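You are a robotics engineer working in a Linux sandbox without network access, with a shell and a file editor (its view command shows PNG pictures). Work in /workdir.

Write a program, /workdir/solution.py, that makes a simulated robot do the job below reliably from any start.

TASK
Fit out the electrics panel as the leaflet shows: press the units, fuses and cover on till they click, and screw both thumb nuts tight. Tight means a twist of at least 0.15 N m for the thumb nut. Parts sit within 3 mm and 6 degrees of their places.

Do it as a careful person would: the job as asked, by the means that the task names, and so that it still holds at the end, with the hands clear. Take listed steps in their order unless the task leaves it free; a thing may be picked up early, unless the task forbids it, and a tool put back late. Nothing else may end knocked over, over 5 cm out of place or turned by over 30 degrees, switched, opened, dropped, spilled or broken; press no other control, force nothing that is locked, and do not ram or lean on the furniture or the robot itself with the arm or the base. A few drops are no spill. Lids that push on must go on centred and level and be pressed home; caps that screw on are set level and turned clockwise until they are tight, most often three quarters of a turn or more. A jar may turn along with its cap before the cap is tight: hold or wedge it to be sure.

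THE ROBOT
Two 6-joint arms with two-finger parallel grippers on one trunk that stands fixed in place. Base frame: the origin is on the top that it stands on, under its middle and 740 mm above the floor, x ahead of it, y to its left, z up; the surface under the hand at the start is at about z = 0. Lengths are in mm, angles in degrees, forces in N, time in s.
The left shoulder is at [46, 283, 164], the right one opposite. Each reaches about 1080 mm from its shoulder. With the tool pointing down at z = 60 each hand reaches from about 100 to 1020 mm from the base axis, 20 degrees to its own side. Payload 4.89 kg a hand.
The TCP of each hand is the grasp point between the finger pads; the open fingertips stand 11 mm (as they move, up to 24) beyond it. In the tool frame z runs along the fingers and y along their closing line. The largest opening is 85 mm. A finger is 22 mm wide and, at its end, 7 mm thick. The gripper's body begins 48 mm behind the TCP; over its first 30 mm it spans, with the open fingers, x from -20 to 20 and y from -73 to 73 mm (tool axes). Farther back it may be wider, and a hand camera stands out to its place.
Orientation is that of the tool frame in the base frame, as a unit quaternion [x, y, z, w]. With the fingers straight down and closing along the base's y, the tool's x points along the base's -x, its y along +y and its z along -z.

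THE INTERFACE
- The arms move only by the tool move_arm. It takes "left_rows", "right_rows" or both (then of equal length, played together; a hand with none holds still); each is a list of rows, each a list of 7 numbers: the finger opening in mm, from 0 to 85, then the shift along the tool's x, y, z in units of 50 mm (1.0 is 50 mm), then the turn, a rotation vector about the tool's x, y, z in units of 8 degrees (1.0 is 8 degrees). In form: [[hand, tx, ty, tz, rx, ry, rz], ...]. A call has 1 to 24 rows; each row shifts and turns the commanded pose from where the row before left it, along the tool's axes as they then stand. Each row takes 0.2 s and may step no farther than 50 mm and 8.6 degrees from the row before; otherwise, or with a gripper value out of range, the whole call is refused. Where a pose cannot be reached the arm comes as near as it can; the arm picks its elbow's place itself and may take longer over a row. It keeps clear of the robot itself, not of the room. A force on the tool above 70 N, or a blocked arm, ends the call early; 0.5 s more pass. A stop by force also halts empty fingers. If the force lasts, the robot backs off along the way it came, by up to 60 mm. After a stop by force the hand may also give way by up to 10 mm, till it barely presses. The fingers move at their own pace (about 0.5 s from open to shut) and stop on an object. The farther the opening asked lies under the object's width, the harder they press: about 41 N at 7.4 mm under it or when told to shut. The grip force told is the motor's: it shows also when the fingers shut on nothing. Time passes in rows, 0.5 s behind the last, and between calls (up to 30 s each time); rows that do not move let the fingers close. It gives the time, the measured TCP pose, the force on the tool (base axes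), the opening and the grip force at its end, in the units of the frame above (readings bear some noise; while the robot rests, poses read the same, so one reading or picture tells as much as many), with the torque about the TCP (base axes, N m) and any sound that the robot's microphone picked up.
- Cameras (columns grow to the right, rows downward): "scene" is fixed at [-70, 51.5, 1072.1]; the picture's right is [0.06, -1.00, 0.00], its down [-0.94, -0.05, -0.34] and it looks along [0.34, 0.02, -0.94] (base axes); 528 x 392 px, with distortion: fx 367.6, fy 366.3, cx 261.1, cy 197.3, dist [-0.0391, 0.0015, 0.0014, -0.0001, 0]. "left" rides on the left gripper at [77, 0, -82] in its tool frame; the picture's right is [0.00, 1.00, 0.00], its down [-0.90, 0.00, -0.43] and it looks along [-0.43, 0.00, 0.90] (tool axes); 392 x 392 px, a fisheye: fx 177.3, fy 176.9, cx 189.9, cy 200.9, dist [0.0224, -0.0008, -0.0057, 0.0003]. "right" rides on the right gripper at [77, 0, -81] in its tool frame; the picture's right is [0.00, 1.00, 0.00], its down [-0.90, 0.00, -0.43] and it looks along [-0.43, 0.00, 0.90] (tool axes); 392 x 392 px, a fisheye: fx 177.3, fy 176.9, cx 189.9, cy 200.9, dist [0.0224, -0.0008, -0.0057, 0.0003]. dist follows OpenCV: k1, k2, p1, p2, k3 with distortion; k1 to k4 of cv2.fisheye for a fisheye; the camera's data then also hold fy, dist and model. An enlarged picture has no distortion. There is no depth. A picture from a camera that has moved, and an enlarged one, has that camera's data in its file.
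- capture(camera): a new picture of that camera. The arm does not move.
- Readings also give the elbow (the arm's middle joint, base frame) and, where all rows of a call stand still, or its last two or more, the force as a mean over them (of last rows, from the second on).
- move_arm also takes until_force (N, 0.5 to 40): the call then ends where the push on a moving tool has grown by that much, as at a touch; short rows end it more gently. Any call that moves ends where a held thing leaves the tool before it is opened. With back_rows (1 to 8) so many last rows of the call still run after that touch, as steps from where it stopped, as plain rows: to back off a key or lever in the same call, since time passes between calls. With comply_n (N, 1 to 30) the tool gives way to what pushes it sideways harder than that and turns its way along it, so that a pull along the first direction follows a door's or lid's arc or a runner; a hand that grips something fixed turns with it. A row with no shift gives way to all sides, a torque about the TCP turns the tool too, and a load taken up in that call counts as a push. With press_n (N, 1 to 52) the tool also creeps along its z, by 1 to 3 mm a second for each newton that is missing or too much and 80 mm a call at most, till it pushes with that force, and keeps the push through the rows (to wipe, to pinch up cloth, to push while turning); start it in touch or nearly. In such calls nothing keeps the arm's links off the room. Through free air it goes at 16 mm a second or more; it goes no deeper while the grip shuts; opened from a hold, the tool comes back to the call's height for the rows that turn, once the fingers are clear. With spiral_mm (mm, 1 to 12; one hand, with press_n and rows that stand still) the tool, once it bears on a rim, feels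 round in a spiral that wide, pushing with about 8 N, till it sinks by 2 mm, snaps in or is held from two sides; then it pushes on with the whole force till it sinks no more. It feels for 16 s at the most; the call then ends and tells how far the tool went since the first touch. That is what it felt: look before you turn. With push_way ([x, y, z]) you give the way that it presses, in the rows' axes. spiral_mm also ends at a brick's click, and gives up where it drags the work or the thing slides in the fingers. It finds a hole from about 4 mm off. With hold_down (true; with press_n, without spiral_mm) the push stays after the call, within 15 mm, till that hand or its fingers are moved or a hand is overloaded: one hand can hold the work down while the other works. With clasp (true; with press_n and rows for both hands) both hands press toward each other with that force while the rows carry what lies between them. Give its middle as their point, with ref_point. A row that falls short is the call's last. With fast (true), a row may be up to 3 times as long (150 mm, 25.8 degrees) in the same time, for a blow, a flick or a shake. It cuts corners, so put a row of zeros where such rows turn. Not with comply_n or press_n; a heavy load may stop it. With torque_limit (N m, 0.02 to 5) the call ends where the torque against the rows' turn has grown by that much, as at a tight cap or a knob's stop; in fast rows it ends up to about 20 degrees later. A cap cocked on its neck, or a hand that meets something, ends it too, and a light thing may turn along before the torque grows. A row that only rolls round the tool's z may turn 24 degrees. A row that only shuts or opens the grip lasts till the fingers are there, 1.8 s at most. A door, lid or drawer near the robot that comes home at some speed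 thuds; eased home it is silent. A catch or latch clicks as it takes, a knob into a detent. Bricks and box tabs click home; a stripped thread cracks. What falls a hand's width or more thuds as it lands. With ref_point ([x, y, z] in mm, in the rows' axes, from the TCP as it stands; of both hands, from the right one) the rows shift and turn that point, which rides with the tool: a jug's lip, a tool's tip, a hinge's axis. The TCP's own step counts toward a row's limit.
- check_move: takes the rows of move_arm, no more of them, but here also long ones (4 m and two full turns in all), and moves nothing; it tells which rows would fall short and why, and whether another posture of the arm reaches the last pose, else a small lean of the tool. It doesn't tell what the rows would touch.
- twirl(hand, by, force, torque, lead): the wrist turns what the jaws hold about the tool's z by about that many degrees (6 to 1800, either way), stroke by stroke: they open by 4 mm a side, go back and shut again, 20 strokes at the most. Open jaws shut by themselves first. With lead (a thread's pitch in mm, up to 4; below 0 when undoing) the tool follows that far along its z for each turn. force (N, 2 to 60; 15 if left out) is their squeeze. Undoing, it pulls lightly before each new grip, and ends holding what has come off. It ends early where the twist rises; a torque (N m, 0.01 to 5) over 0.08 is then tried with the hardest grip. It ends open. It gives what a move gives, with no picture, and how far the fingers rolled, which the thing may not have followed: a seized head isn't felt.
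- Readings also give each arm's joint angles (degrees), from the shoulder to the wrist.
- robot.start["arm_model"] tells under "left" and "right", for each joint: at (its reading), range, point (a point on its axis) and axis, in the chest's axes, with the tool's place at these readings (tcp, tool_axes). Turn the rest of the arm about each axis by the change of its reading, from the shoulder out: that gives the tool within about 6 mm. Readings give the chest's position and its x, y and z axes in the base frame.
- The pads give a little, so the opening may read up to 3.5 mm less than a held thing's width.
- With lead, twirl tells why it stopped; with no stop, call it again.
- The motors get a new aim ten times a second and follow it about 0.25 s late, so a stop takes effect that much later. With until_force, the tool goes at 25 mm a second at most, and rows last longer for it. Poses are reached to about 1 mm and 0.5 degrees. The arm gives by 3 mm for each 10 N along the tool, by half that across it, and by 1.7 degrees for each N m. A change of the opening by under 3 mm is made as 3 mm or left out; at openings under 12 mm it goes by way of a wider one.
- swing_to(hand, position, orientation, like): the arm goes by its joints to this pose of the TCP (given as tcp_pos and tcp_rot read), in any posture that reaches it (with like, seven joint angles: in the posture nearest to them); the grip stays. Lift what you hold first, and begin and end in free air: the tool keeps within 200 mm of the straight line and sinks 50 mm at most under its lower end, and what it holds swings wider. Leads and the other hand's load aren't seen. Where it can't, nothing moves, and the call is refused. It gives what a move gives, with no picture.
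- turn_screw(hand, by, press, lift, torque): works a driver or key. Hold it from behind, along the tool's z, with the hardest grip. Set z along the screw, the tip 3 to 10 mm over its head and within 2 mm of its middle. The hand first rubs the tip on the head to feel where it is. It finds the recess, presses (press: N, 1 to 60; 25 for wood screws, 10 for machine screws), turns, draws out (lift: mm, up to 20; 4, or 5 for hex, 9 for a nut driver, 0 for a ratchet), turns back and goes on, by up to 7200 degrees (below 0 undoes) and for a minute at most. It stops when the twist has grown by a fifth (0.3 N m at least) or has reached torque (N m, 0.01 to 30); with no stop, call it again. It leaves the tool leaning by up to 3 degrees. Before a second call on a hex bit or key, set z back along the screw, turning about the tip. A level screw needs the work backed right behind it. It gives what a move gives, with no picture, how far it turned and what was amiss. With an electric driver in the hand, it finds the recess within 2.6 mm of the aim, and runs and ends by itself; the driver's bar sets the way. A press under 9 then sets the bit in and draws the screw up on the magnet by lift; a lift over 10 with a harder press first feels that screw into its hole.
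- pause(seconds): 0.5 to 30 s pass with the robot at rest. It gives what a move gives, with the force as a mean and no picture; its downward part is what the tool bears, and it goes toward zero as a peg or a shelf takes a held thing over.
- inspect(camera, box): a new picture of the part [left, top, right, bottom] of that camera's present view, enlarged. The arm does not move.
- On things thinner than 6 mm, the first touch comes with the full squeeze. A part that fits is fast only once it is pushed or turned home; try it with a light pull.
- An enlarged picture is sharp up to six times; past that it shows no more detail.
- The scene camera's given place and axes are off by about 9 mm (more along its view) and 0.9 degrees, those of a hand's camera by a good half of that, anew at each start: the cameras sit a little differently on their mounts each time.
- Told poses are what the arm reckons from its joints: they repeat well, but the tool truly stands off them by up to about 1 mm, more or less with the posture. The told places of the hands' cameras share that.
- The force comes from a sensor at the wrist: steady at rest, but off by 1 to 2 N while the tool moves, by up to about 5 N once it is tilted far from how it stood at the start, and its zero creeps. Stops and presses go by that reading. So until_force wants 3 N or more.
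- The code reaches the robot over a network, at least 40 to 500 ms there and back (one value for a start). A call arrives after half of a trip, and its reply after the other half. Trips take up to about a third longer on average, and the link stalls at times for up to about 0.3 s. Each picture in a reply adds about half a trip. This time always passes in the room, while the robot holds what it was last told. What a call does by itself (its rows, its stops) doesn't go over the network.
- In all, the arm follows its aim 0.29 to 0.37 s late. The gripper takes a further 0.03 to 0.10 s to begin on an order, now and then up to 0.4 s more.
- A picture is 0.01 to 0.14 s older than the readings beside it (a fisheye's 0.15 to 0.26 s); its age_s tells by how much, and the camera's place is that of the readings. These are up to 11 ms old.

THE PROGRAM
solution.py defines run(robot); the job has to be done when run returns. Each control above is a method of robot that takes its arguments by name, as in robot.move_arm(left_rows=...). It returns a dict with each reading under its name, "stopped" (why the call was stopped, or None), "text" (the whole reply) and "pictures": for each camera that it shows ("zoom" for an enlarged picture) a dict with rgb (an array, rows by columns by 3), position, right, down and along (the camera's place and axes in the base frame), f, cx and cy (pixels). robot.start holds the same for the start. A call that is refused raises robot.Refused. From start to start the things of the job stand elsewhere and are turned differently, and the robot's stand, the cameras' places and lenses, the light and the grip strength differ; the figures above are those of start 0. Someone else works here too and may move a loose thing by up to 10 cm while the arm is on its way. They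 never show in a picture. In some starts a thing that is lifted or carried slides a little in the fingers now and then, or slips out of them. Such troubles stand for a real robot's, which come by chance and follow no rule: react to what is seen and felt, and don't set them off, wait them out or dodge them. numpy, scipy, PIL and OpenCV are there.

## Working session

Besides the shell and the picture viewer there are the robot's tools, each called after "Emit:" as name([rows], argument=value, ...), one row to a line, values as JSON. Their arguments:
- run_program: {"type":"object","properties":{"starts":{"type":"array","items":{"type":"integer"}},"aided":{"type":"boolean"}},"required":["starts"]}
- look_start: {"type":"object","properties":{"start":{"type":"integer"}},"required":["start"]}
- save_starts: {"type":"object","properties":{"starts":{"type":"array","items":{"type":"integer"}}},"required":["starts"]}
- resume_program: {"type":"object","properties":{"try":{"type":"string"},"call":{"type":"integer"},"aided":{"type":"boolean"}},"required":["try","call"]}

Start 0 reads:
clock: 0.0
left_tcp_pos: [569.9, 235.1, 326.1]
left_tcp_rot: [0.0, 1.0, 0.0, 0.0]
left_contact_force: [0.0, 0.0, 0.0]
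left_ft_torque: [0.0, 0.0, 0.0]
left_opening: 85.2
left_grasp_force: 0.1
left_joint angles: [5.6, 4.6, 0.0, 88.2, 92.8, 90.0, 5.6]
left_elbow: [92.9, 409.9, 587.9]
right_tcp_pos: [587.0, -271.0, 345.7]
right_tcp_rot: [0.0, 1.0, -0.002, -0.001]
right_contact_force: [0.0, 0.0, 0.0]
right_ft_torque: [0.0, 0.0, 0.0]
right_opening: 85.2
right_grasp_force: 0.1
right_joint angles: [1.7, 5.3, 0.0, 84.5, 89.8, 90.2, 1.7]
right_elbow: [98.9, -412.0, 587.0]
chest position: [0.1, -0.0, 163.9]
chest axes: [[1.0, -0.0004, 0.0], [0.0004, 1.0, 0.0], [0.0, 0.0, 1.0]]
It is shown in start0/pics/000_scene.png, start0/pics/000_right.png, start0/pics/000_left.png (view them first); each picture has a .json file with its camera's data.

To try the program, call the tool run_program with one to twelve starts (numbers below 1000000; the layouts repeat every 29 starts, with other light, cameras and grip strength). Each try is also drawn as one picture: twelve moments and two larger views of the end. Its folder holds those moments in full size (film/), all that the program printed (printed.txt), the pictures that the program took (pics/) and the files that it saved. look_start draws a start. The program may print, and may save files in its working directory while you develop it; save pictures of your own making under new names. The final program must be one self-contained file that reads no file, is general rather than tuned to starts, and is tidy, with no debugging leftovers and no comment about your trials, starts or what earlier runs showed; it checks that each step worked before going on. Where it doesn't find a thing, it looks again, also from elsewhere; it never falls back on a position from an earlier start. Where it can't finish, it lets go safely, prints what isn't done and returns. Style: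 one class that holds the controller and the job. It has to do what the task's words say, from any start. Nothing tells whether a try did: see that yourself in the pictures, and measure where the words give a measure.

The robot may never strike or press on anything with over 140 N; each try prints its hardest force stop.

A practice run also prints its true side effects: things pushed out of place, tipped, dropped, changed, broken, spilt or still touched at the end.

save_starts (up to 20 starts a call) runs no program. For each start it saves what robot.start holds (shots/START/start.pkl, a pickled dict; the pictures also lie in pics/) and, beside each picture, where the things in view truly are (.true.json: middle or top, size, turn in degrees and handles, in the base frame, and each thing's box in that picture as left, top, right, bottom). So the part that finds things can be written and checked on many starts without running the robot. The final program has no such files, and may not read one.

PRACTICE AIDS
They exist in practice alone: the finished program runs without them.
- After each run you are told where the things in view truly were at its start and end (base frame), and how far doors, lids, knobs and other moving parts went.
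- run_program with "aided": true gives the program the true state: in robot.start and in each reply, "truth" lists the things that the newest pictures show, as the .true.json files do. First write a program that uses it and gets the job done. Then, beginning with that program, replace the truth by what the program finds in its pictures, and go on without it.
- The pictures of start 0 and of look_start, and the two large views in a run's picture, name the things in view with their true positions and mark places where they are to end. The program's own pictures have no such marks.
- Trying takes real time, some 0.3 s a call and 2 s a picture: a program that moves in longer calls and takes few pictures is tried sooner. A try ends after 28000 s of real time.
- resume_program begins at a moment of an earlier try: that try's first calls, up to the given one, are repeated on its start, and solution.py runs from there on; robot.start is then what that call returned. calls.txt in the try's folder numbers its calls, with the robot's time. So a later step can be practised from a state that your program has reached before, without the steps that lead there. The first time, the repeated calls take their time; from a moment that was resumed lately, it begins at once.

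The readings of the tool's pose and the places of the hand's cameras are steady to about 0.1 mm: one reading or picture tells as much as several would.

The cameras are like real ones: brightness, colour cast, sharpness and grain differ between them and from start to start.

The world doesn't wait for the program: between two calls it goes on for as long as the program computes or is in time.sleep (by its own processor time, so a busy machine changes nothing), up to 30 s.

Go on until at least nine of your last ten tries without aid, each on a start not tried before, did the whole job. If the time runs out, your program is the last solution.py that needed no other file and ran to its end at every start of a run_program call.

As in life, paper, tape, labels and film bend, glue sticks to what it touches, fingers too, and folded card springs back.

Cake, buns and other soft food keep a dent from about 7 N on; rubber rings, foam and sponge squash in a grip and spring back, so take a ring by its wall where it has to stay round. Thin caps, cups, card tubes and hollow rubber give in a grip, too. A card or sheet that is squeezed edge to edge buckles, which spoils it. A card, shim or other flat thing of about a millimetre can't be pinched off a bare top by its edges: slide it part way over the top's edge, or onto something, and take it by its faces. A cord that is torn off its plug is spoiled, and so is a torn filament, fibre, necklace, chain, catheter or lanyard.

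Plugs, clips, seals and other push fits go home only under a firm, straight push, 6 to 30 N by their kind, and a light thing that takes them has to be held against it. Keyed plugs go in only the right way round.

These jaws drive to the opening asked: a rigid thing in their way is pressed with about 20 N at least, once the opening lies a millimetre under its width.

```bash
cd /workdir; ls -laR . | head -50; cat start0/pics/*.json; nproc; free -g; python3 -c "import cv2, numpy, scipy; print(cv2.__version__, numpy.__version__, scipy.__version__)"; pip list 2>/dev/null
```

```text
.:
total 16
drwxr-xr-x  4 agent agent 4096 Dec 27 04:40 .
drwxr-xr-x 22 root  root  4096 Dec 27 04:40 ..
drwxr-xr-x  2 agent agent 4096 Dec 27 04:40 pics
drwxr-xr-x  3 agent agent 4096 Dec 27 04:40 start0

./pics:
total 8
drwxr-xr-x 2 agent agent 4096 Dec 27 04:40 .
drwxr-xr-x 4 agent agent 4096 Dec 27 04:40 ..

./start0:
total 12
drwxr-xr-x 3 agent agent 4096 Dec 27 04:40 .
drwxr-xr-x 4 agent agent 4096 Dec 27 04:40 ..
drwxr-xr-x 2 agent agent 4096 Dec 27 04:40 pics

./start0/pics:
total 816
drwxr-xr-x 2 agent agent   4096 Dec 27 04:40 .
drwxr-xr-x 3 agent agent   4096 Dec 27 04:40 ..
-rw-r--r-- 1 agent agent    268 Jan  1  1970 000_left.json
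-rw-r--r-- 1 agent agent 232106 Jan  1  1970 000_left.png
-rw-r--r-- 1 agent agent    271 Jan  1  1970 000_right.json
-rw-r--r-- 1 agent agent 229859 Jan  1  1970 000_right.png
-rw-r--r-- 1 agent agent    273 Jan  1  1970 000_scene.json
-rw-r--r-- 1 agent agent 347761 Jan  1  1970 000_scene.png
{"position": [493.7, 234.5, 408.2], "right": [0.001, 1.0, 0.0021], "down": [0.9023, -0.0017, 0.4311], "along": [0.4311, 0.0015, -0.9023], "f": 177.3, "cx": 189.9, "cy": 200.9, "fy": 176.9, "dist": [0.0224, -0.0008, -0.0057, 0.0003], "model": "fisheye", "age_s": 0.243}{"position": [510.8, -271.4, 427.0], "right": [0.0005, 1.0, -0.0021], "down": [0.9027, 0.0005, 0.4303], "along": [0.4303, -0.0021, -0.9027], "f": 177.3, "cx": 189.9, "cy": 200.9, "fy": 176.9, "dist": [0.0224, -0.0008, -0.0057, 0.0003], "model": "fisheye", "age_s": 0.203}{"position": [-70.0, 51.5, 1072.1], "right": [0.0553, -0.9985, 0.0], "down": [-0.9391, -0.052, -0.3396], "along": [0.3391, 0.0188, -0.9406], "f": 367.6, "cx": 261.1, "cy": 197.3, "fy": 366.3, "dist": [-0.0391, 0.0015, 0.0014, -0.0001, 0], "model": "radial", "age_s": 0.045}2
               total        used        free      shared  buff/cache   available
Mem:               3           0           3           0           0           3
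Swap:              0           0           0
4.12.0 2.3.5 1.16.1
```

View /workdir/start0/pics/000_scene.png

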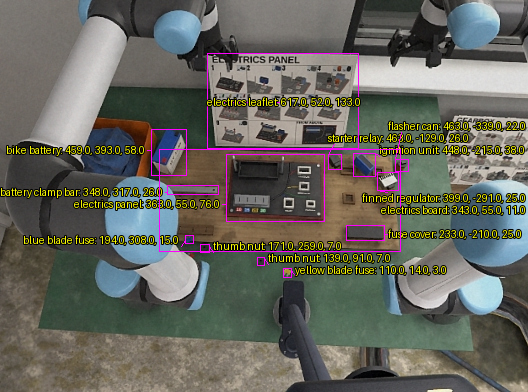

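View /workdir/start0/pics/000_right.png

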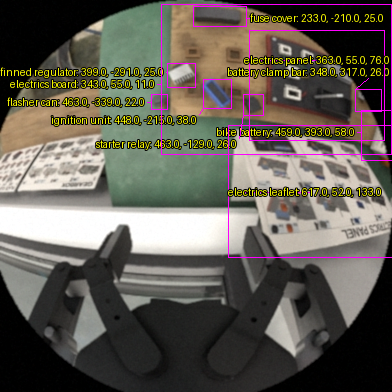

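View /workdir/start0/pics/000_left.png

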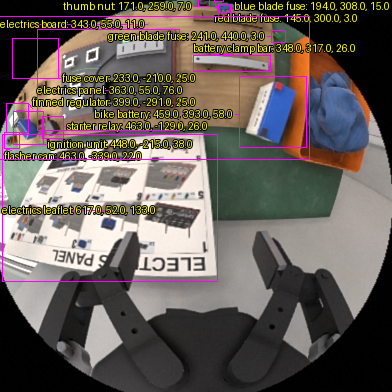

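Emit:
save_starts(starts=[0,1,2,3,4,5,6,7,8,9,10,11,12,13,14,15,16,17,18,19])

```text
shots/0: start.pkl, pics/000_scene.true.json, pics/000_right.true.json, pics/000_left.true.json
shots/1: start.pkl, pics/000_scene.true.json, pics/000_right.true.json, pics/000_left.true.json
shots/2: start.pkl, pics/000_scene.true.json, pics/000_right.true.json, pics/000_left.true.json
shots/3: start.pkl, pics/000_scene.true.json, pics/000_right.true.json, pics/000_left.true.json
shots/4: start.pkl, pics/000_scene.true.json, pics/000_right.true.json, pics/000_left.true.json
shots/5: start.pkl, pics/000_scene.true.json, pics/000_right.true.json, pics/000_left.true.json
shots/6: start.pkl, pics/000_scene.true.json, pics/000_right.true.json, pics/000_left.true.json
shots/7: start.pkl, pics/000_scene.true.json, pics/000_right.true.json, pics/000_left.true.json
shots/8: start.pkl, pics/000_scene.true.json, pics/000_right.true.json, pics/000_left.true.json
shots/9: start.pkl, pics/000_scene.true.json, pics/000_right.true.json, pics/000_left.true.json
shots/10: start.pkl, pics/000_scene.true.json, pics/000_right.true.json, pics/000_left.true.json
shots/11: start.pkl, pics/000_scene.true.json, pics/000_right.true.json, pics/000_left.true.json
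shots/12: start.pkl, pics/000_scene.true.json, pics/000_right.true.json, pics/000_left.true.json
shots/13: start.pkl, pics/000_scene.true.json, pics/000_right.true.json, pics/000_left.true.json
shots/14: start.pkl, pics/000_scene.true.json, pics/000_right.true.json, pics/000_left.true.json
shots/15: start.pkl, pics/000_scene.true.json, pics/000_right.true.json, pics/000_left.true.json
shots/16: start.pkl, pics/000_scene.true.json, pics/000_right.true.json, pics/000_left.true.json
shots/17: start.pkl, pics/000_scene.true.json, pics/000_right.true.json, pics/000_left.true.json
shots/18: start.pkl, pics/000_scene.true.json, pics/000_right.true.json, pics/000_left.true.json
shots/19: start.pkl, pics/000_scene.true.json, pics/000_right.true.json, pics/000_left.true.json
```

Emit:
look_start(start=1)

```text
clock: 0.0
left_tcp_pos: [494.4, 265.8, 337.0]
left_tcp_rot: [0.0, 1.0, 0.0, 0.0]
left_contact_force: [0.0, 0.0, 0.0]
left_ft_torque: [0.0, 0.0, 0.0]
left_opening: 85.3
left_grasp_force: 0.1
left_joint angles: [2.6, -6.9, 0.0, 97.9, 91.0, 90.0, 2.6]
left_elbow: [9.1, 415.0, 586.0]
right_tcp_pos: [582.1, -181.1, 266.0]
right_tcp_rot: [0.0, 1.0, 0.0, 0.0]
right_contact_force: [0.0, 0.0, 0.0]
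right_ft_torque: [0.0, 0.0, 0.0]
right_opening: 85.3
right_grasp_force: 0.0
right_joint angles: [11.1, 10.0, 0.0, 91.0, 101.0, 90.0, 11.1]
right_elbow: [131.0, -399.1, 583.1]
chest position: [-0.0, 0.1, 164.0]
chest axes: [[1.0, -0.0004, 0.0], [0.0004, 1.0, 0.0], [0.0, 0.0, 1.0]]
pictures: runs/002_start1/pics/000_scene.png, runs/002_start1/pics/000_right.png, runs/002_start1/pics/000_left.png
```

```bash
cd /workdir; ls shots/0 shots/0/pics; cat shots/0/pics/000_scene.true.json; echo; python3 -c "
import pickle
d=pickle.load(open('shots/0/start.pkl','rb'))
for k,v in d.items():
    if k=='pictures':
        for c,p in v.items(): print(c,{a:(b if a!='rgb' else b.shape) for a,b in p.items()})
    else: print(k,':',v)
"
```

```text
shots/0:
pics
start.pkl

shots/0/pics:
000_left.json
000_left.png
000_left.true.json
000_right.json
000_right.png
000_right.true.json
000_scene.json
000_scene.png
000_scene.true.json
{"time_s": 0.0, "things": [{"name": "bike battery", "centre": [459.0, 393.0, 58.0], "size": [113.0, 46.0, 91.0], "yaw": -16.0, "tilt": 0, "foot_top_z": [12.0, 103.0], "box": [151, 129, 186, 175]}, {"name": "battery clamp bar", "centre": [348.0, 317.0, 26.0], "size": [164.0, 18.0, 8.0], "yaw": -90.0, "tilt": 0, "foot_top_z": [22.0, 30.0], "box": [167, 185, 218, 194]}, {"name": "thumb nut", "centre": [171.0, 259.0, 7.0], "size": [23.0, 23.0, 14.0], "yaw": 170.0, "tilt": 0, "foot_top_z": [0.0, 14.0], "box": [200, 244, 209, 252]}, {"name": "thumb nut", "centre": [139.0, 91.0, 7.0], "size": [23.0, 23.0, 14.0], "yaw": 59.0, "tilt": 0, "foot_top_z": [0.0, 14.0], "box": [257, 257, 264, 265]}, {"name": "red blade fuse", "centre": [145.0, 300.0, 3.0], "size": [6.0, 19.0, 19.0], "yaw": 61.0, "tilt": 87, "foot_top_z": [-1.0, 7.0]}, {"name": "blue blade fuse", "centre": [194.0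, 308.0, 15.0], "size": [6.0, 19.0, 19.0], "yaw": 20.0, "tilt": 87, "foot_top_z": [11.0, 19.0], "box": [185, 235, 193, 243]}, {"name": "yellow blade fuse", "centre": [110.0, 14.0, 3.0], "size": [6.0, 19.0, 19.0], "yaw": 157.0, "tilt": 87, "foot_top_z": [-1.0, 7.0], "box": [283, 268, 291, 277]}, {"name": "green blade fuse", "centre": [241.0, 440.0, 3.0], "size": [6.0, 19.0, 19.0], "yaw": -130.0, "tilt": 87, "foot_top_z": [-1.0, 7.0]}, {"name": "fuse cover", "centre": [233.0, -210.0, 25.0], "size": [105.0, 35.0, 26.0], "yaw": -90.0, "tilt": 0, "foot_top_z": [12.0, 38.0], "box": [346, 225, 384, 240]}, {"name": "ignition unit", "centre": [448.0, -215.0, 38.0], "size": [62.0, 24.0, 51.0], "yaw": 41.0, "tilt": 3, "foot_top_z": [12.0, 64.0], "box": [353, 153, 375, 176]}, {"name": "finned regulator", "centre": [399.0, -291.0, 25.0], "size": [46.0, 26.0, 43.0], "yaw": 117.0, "tilt": 90, "foot_top_z": [12.0, 38.0], "box": [377, 172, 398, 190]}, {"name": "starter relay", "centre": [463.0, -129.0, 26.0], "size": [28.0, 28.0, 37.0], "yaw": -142.0, "tilt": 90, "foot_top_z": [12.0, 40.0], "box": [328, 154, 341, 169]}, {"name": "flasher can", "centre": [463.0, -339.0, 22.0], "size": [30.0, 30.0, 43.0], "yaw": -75.0, "tilt": 180, "foot_top_z": [0.0, 43.0], "box": [395, 159, 408, 171]}, {"name": "electrics leaflet", "centre": [617.0, 52.0, 133.0], "size": [420.0, 193.0, 265.0], "yaw": -88.0, "tilt": 0, "foot_top_z": [0.0, 265.0], "box": [207, 53, 358, 148]}, {"name": "electrics panel", "centre": [363.0, 55.0, 76.0], "size": [290.0, 190.0, 128.0], "yaw": -90.0, "tilt": 0, "foot_top_z": [12.0, 140.0], "box": [226, 154, 324, 221]}, {"name": "electrics board", "centre": [343.0, 55.0, 11.0], "size": [740.0, 310.0, 22.0], "yaw": -90.0, "tilt": 0, "foot_top_z": [0.0, 22.0], "box": [159, 149, 400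, 251]}]}
stopped : None
text : clock: 0.0
left_tcp_pos: [569.9, 235.1, 326.1]
left_tcp_rot: [0.0, 1.0, 0.0, 0.0]
left_contact_force: [0.0, 0.0, 0.0]
left_ft_torque: [0.0, 0.0, 0.0]
left_opening: 85.2
left_grasp_force: 0.1
left_joint angles: [5.6, 4.6, 0.0, 88.2, 92.8, 90.0, 5.6]
left_elbow: [92.9, 409.9, 587.9]
right_tcp_pos: [587.0, -271.0, 345.7]
right_tcp_rot: [0.0, 1.0, -0.002, -0.001]
right_contact_force: [0.0, 0.0, 0.0]
right_ft_torque: [0.0, 0.0, 0.0]
right_opening: 85.2
right_grasp_force: 0.1
right_joint angles: [1.7, 5.3, 0.0, 84.5, 89.8, 90.2, 1.7]
right_elbow: [98.9, -412.0, 587.0]
chest position: [0.1, -0.0, 163.9]
chest axes: [[1.0, -0.0004, 0.0], [0.0004, 1.0, 0.0], [0.0, 0.0, 1.0]]
clock : 0.0
left_tcp_pos : [569.9, 235.1, 326.1]
left_tcp_rot : [0.0, 1.0, 0.0, 0.0]
left_contact_force : [0.0, 0.0, 0.0]
left_ft_torque : [0.0, 0.0, 0.0]
left_opening : 85.2
left_grasp_force : 0.1
left_joint angles : [5.6, 4.6, 0.0, 88.2, 92.8, 90.0, 5.6]
left_elbow : [92.9, 409.9, 587.9]
right_tcp_pos : [587.0, -271.0, 345.7]
right_tcp_rot : [0.0, 1.0, -0.002, -0.001]
right_contact_force : [0.0, 0.0, 0.0]
right_ft_torque : [0.0, 0.0, 0.0]
right_opening : 85.2
right_grasp_force : 0.1
right_joint angles : [1.7, 5.3, 0.0, 84.5, 89.8, 90.2, 1.7]
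right_elbow : [98.9, -412.0, 587.0]
chest position : [0.1, -0.0, 163.9]
chest axes : [[1.0, -0.0004, 0.0], [0.0004, 1.0, 0.0], [0.0, 0.0, 1.0]]
scene {'position': array([ -70. ,   51.5, 1072.1]), 'right': array([ 0.0553, -0.9985,  0.    ]), 'down': array([-0.9391, -0.052 , -0.3396]), 'along': array([ 0.3391,  0.0188, -0.9406]), 'f': 367.6, 'cx': 261.1, 'cy': 197.3, 'fy': 366.3, 'dist': array([-0.0391,  0.0015,  0.0014, -0.0001,  0.    ]), 'model': 'radial', 'age_s': 0.045, 'rgb': (392, 528, 3)}
right {'position': array([ 510.8, -271.4,  427. ]), 'right': array([ 5.0e-04,  1.0e+00, -2.1e-03]), 'down': array([9.027e-01, 5.000e-04, 4.303e-01]), 'along': array([ 0.4303, -0.0021, -0.9027]), 'f': 177.3, 'cx': 189.9, 'cy': 200.9, 'fy': 176.9, 'dist': array([ 0.0224, -0.0008, -0.0057,  0.0003]), 'model': 'fisheye', 'age_s': 0.203, 'rgb': (392, 392, 3)}
left {'position': array([493.7, 234.5, 408.2]), 'right': array([0.001 , 1.    , 0.0021]), 'down': array([ 0.9023, -0.0017,  0.4311]), 'along': array([ 0.4311,  0.0015, -0.9023]), 'f': 177.3, 'cx': 189.9, 'cy': 200.9, 'fy': 176.9, 'dist': array([ 0.0224, -0.0008, -0.0057,  0.0003]), 'model': 'fisheye', 'age_s': 0.243, 'rgb': (392, 392, 3)}
arm_model : {'left': {'at': [5.63, 4.61, 0.0, 88.21, 92.79, 90.03, 5.62], 'range': [[-170.0, 170.0], [-95.0, 112.0], [0.0, 0.0], [2.0, 164.0], [-66.0, 273.0], [-170.0, 170.0], [-175.0, 175.0]], 'point': [[60.0, 420.0, 0.0], [46.5, 282.7, 0.0], [46.5, 282.7, 0.0], [93.3, 409.7, 423.7], [482.9, 371.3, 404.4], [470.5, 244.9, 404.4], [569.9, 235.1, 304.3]], 'axis': [[0.0, 0.0, -1.0], [0.0982, 0.9952, 0.0], [0.0, 0.0, 0.0], [0.0982, 0.9952, 0.0], [-0.0982, -0.9952, 0.0], [0.9952, -0.0982, -0.0005], [0.0004, -0.0006, 1.0]], 'slides': [False, False, False, False, False, False, False], 'tcp': [569.9, 235.2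, 162.3], 'tool_axes': [[-1.0, 0.0002, 0.0004], [0.0002, 1.0, 0.0006], [-0.0004, 0.0006, -1.0]]}, 'right': {'at': [1.73, 5.34, 0.0, 84.55, 89.82, 90.18, 1.74], 'range': [[-170.0, 170.0], [-95.0, 112.0], [0.0, 0.0], [2.0, 164.0], [-66.0, 273.0], [-170.0, 170.0], [-175.0, 175.0]], 'point': [[60.0, -420.0, 0.0], [55.8, -282.1, 0.0], [55.8, -282.1, 0.0], [99.3, -411.8, 423.2], [491.2, -400.0, 423.9], [487.3, -273.0, 423.9], [587.2, -270.3, 323.8]], 'axis': [[0.0, 0.0, 1.0], [-0.0302, 0.9995, 0.0], [0.0, 0.0, 0.0], [-0.0302, 0.9995, 0.0], [0.0302, -0.9995, 0.0], [-0.9995, -0.0302, 0.0013], [-0.0012, -0.0031, -1.0]], 'slides': [False, False, False, False, False, False, False], 'tcp': [587.0, -270.8, 181.8], 'tool_axes': [[-1.0, 0.0002, 0.0012], [0.0002, 1.0, -0.0031], [-0.0012, -0.0031, -1.0]]}}
```

Emit:
save_starts(starts=[20,21,22,23,24,25,26,27,28])

```text
shots/20: start.pkl, pics/000_scene.true.json, pics/000_right.true.json, pics/000_left.true.json
shots/21: start.pkl, pics/000_scene.true.json, pics/000_right.true.json, pics/000_left.true.json
shots/22: start.pkl, pics/000_scene.true.json, pics/000_right.true.json, pics/000_left.true.json
shots/23: start.pkl, pics/000_scene.true.json, pics/000_right.true.json, pics/000_left.true.json
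shots/24: start.pkl, pics/000_scene.true.json, pics/000_right.true.json, pics/000_left.true.json
shots/25: start.pkl, pics/000_scene.true.json, pics/000_right.true.json, pics/000_left.true.json
shots/26: start.pkl, pics/000_scene.true.json, pics/000_right.true.json, pics/000_left.true.json
shots/27: start.pkl, pics/000_scene.true.json, pics/000_right.true.json, pics/000_left.true.json
shots/28: start.pkl, pics/000_scene.true.json, pics/000_right.true.json, pics/000_left.true.json
```

```bash
cd /workdir; mkdir -p dev; cat > dev/mont.py <<'E'
import pickle, numpy as np, cv2, json
ims=[]
for s in range(29):
    d=pickle.load(open(f'shots/{s}/start.pkl','rb'))
    im=d['pictures']['scene']['rgb'][20:330,60:470].copy()
    im=cv2.resize(im,None,fx=1.5,fy=1.5,interpolation=cv2.INTER_CUBIC)
    cv2.putText(im,str(s),(5,25),0,1,(255,0,0),2)
    ims.append(im)
ims.append(ims[0]*0)
for k in range(5):
    g=ims[k*6:k*6+6]
    cv2.imwrite(f'dev/m{k}.png',np.vstack([np.hstack(g[:3]),np.hstack(g[3:])])[:,:,::-1])
for s in range(29):
    T={}
    for c in ['scene','left','right']:
        for t in json.load(open(f'shots/{s}/pics/000_{c}.true.json'))['things']:
            T[(t['name'],tuple(t['centre']))]=t
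    print('--',s)
    for t in sorted(T.values(),key=lambda t:t['name']): print('  ',t['name'],t['centre'],t['size'],t['yaw'],t['tilt'],t['foot_top_z'], {k:v for k,v in t.items() if k not in ('name','centre','size','yaw','tilt','foot_top_z','box')} or '')
E
python3 dev/mont.py > dev/truth.txt; head -150 dev/truth.txt
```

```text
-- 0
   battery clamp bar [348.0, 317.0, 26.0] [164.0, 18.0, 8.0] -90.0 0 [22.0, 30.0] 
   bike battery [459.0, 393.0, 58.0] [113.0, 46.0, 91.0] -16.0 0 [12.0, 103.0] 
   blue blade fuse [194.0, 308.0, 15.0] [6.0, 19.0, 19.0] 20.0 87 [11.0, 19.0] 
   electrics board [343.0, 55.0, 11.0] [740.0, 310.0, 22.0] -90.0 0 [0.0, 22.0] 
   electrics leaflet [617.0, 52.0, 133.0] [420.0, 193.0, 265.0] -88.0 0 [0.0, 265.0] 
   electrics panel [363.0, 55.0, 76.0] [290.0, 190.0, 128.0] -90.0 0 [12.0, 140.0] 
   finned regulator [399.0, -291.0, 25.0] [46.0, 26.0, 43.0] 117.0 90 [12.0, 38.0] 
   flasher can [463.0, -339.0, 22.0] [30.0, 30.0, 43.0] -75.0 180 [0.0, 43.0] 
   fuse cover [233.0, -210.0, 25.0] [105.0, 35.0, 26.0] -90.0 0 [12.0, 38.0] 
   green blade fuse [241.0, 440.0, 3.0] [6.0, 19.0, 19.0] -130.0 87 [-1.0, 7.0] 
   ignition unit [448.0, -215.0, 38.0] [62.0, 24.0, 51.0] 41.0 3 [12.0, 64.0] 
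   red blade fuse [145.0, 300.0, 3.0] [6.0, 19.0, 19.0] 61.0 87 [-1.0, 7.0] 
   starter relay [463.0, -129.0, 26.0] [28.0, 28.0, 37.0] -142.0 90 [12.0, 40.0] 
   thumb nut [171.0, 259.0, 7.0] [23.0, 23.0, 14.0] 170.0 0 [0.0, 14.0] 
   thumb nut [139.0, 91.0, 7.0] [23.0, 23.0, 14.0] 59.0 0 [0.0, 14.0] 
   yellow blade fuse [110.0, 14.0, 3.0] [6.0, 19.0, 19.0] 157.0 87 [-1.0, 7.0] 
-- 1
   battery clamp bar [348.0, 317.0, 26.0] [164.0, 18.0, 8.0] -90.0 0 [22.0, 30.0] 
   bike battery [476.0, 347.0, 58.0] [113.0, 46.0, 91.0] -16.0 0 [12.0, 103.0] 
   blue blade fuse [174.0, 229.0, 3.0] [6.0, 19.0, 19.0] -9.0 87 [-1.0, 7.0] 
   electrics board [343.0, 55.0, 11.0] [740.0, 310.0, 22.0] -90.0 0 [0.0, 22.0] 
   electrics leaflet [627.0, 58.0, 133.0] [420.0, 193.0, 265.0] -91.0 0 [0.0, 265.0] 
   electrics panel [363.0, 55.0, 76.0] [290.0, 190.0, 128.0] -90.0 0 [12.0, 140.0] 
   finned regulator [494.0, -256.0, 25.0] [46.0, 26.0, 43.0] 171.0 90 [12.0, 38.0] 
   flasher can [328.0, -307.0, 27.0] [30.0, 30.0, 43.0] 39.0 90 [12.0, 42.0] 
   fuse cover [203.0, -144.0, 25.0] [105.0, 35.0, 26.0] -9.0 0 [12.0, 38.0] 
   green blade fuse [136.0, 317.0, 3.0] [6.0, 19.0, 19.0] 159.0 87 [-1.0, 7.0] 
   ignition unit [398.0, -176.0, 38.0] [62.0, 24.0, 51.0] -81.0 0 [12.0, 63.0] 
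   red blade fuse [276.0, 411.0, 15.0] [6.0, 19.0, 19.0] 130.0 87 [11.0, 19.0] 
   starter relay [332.0, -212.0, 26.0] [28.0, 28.0, 37.0] 151.0 90 [12.0, 40.0] 
   thumb nut [174.0, 57.0, 7.0] [23.0, 23.0, 14.0] 81.0 0 [0.0, 14.0] 
   thumb nut [234.0, 170.0, 19.0] [23.0, 23.0, 14.0] -23.0 0 [12.0, 26.0] 
   yellow blade fuse [226.0, 130.0, 15.0] [6.0, 19.0, 19.0] -115.0 87 [11.0, 19.0] 
-- 2
   battery clamp bar [348.0, 217.0, 26.0] [164.0, 18.0, 8.0] -90.0 0 [22.0, 30.0] 
   bike battery [439.0, 243.0, 58.0] [113.0, 46.0, 91.0] -19.0 0 [12.0, 103.0] 
   blue blade fuse [289.0, 187.0, 15.0] [6.0, 19.0, 19.0] 15.0 87 [11.0, 19.0] 
   electrics board [343.0, -45.0, 11.0] [740.0, 310.0, 22.0] -90.0 0 [0.0, 22.0] 
   electrics leaflet [625.0, -55.0, 133.0] [420.0, 193.0, 265.0] -90.0 0 [0.0, 265.0] 
   electrics panel [363.0, -45.0, 76.0] [290.0, 190.0, 128.0] -90.0 0 [12.0, 140.0] 
   finned regulator [340.0, -326.0, 25.0] [46.0, 26.0, 43.0] 172.0 90 [12.0, 38.0] 
   flasher can [342.0, -395.0, 27.0] [30.0, 30.0, 43.0] 87.0 90 [9.0, 44.0] 
   fuse cover [155.0, -246.0, 20.0] [105.0, 35.0, 26.0] -177.0 8 [0.0, 41.0] 
   green blade fuse [297.0, 154.0, 15.0] [6.0, 19.0, 19.0] -76.0 87 [11.0, 19.0] 
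   ignition unit [467.0, -237.0, 38.0] [62.0, 24.0, 51.0] 71.0 3 [12.0, 64.0] 
   red blade fuse [149.0, 69.0, 3.0] [6.0, 19.0, 19.0] -141.0 87 [-1.0, 7.0] 
   starter relay [311.0, -245.0, 26.0] [28.0, 28.0, 37.0] 36.0 90 [12.0, 40.0] 
   thumb nut [147.0, 325.0, 7.0] [23.0, 23.0, 14.0] 61.0 0 [0.0, 14.0] 
   thumb nut [203.0, -110.0, 19.0] [23.0, 23.0, 14.0] 67.0 0 [12.0, 26.0] 
   yellow blade fuse [179.0, 300.0, 8.0] [6.0, 19.0, 19.0] -171.0 65 [-3.0, 19.0] 
-- 3
   battery clamp bar [348.0, 117.0, 26.0] [164.0, 18.0, 8.0] -90.0 0 [22.0, 30.0] 
   bike battery [434.0, 143.0, 58.0] [113.0, 46.0, 91.0] 134.0 0 [12.0, 103.0] 
   blue blade fuse [290.0, 139.0, 15.0] [6.0, 19.0, 19.0] -23.0 87 [11.0, 19.0] 
   electrics board [343.0, -145.0, 11.0] [740.0, 310.0, 22.0] -90.0 0 [0.0, 22.0] 
   electrics leaflet [617.0, -162.0, 133.0] [420.0, 193.0, 265.0] -90.0 0 [0.0, 265.0] 
   electrics panel [363.0, -145.0, 76.0] [290.0, 190.0, 128.0] -90.0 0 [12.0, 140.0] 
   finned regulator [514.0, -437.0, 21.0] [46.0, 26.0, 43.0] 153.0 97 [0.0, 42.0] 
   flasher can [349.0, -509.0, 27.0] [30.0, 30.0, 43.0] -163.0 89 [9.0, 45.0] 
   fuse cover [233.0, -410.0, 25.0] [105.0, 35.0, 26.0] -90.0 0 [12.0, 38.0] 
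   green blade fuse [166.0, 91.0, 3.0] [6.0, 19.0, 19.0] -85.0 87 [-1.0, 7.0] 
   ignition unit [438.0, -370.0, 39.0] [62.0, 24.0, 51.0] -90.0 0 [13.0, 64.0] 
   red blade fuse [226.0, -34.0, 15.0] [6.0, 19.0, 19.0] 29.0 87 [11.0, 19.0] 
   starter relay [377.0, -397.0, 26.0] [28.0, 28.0, 37.0] -91.0 90 [12.0, 40.0] 
   thumb nut [248.0, 237.0, 11.0] [23.0, 23.0, 14.0] -174.0 90 [-4.0, 26.0] 
   thumb nut [142.0, 236.0, 7.0] [23.0, 23.0, 14.0] -25.0 0 [0.0, 14.0] 
   yellow blade fuse [217.0, -199.0, 15.0] [6.0, 19.0, 19.0] 91.0 87 [11.0, 19.0] 
-- 4
   battery clamp bar [348.0, 217.0, 26.0] [164.0, 18.0, 8.0] -90.0 0 [22.0, 30.0] 
   bike battery [441.0, 261.0, 58.0] [113.0, 46.0, 91.0] 146.0 0 [12.0, 103.0] 
   blue blade fuse [217.0, -33.0, 15.0] [6.0, 19.0, 19.0] 9.0 87 [11.0, 19.0] Traceback (most recent call last):
  File "/workdir/dev/mont.py", line 19, in <module>
    for t in sorted(T.values(),key=lambda t:t['name']): print('  ',t['name'],t['centre'],t['size'],t['yaw'],t['tilt'],t['foot_top_z'], {k:v for k,v in t.items() if k not in ('name','centre','size','yaw','tilt','foot_top_z','box')} or '')
                                                                                         ~^^^^^^^^
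KeyError: 'size'
```

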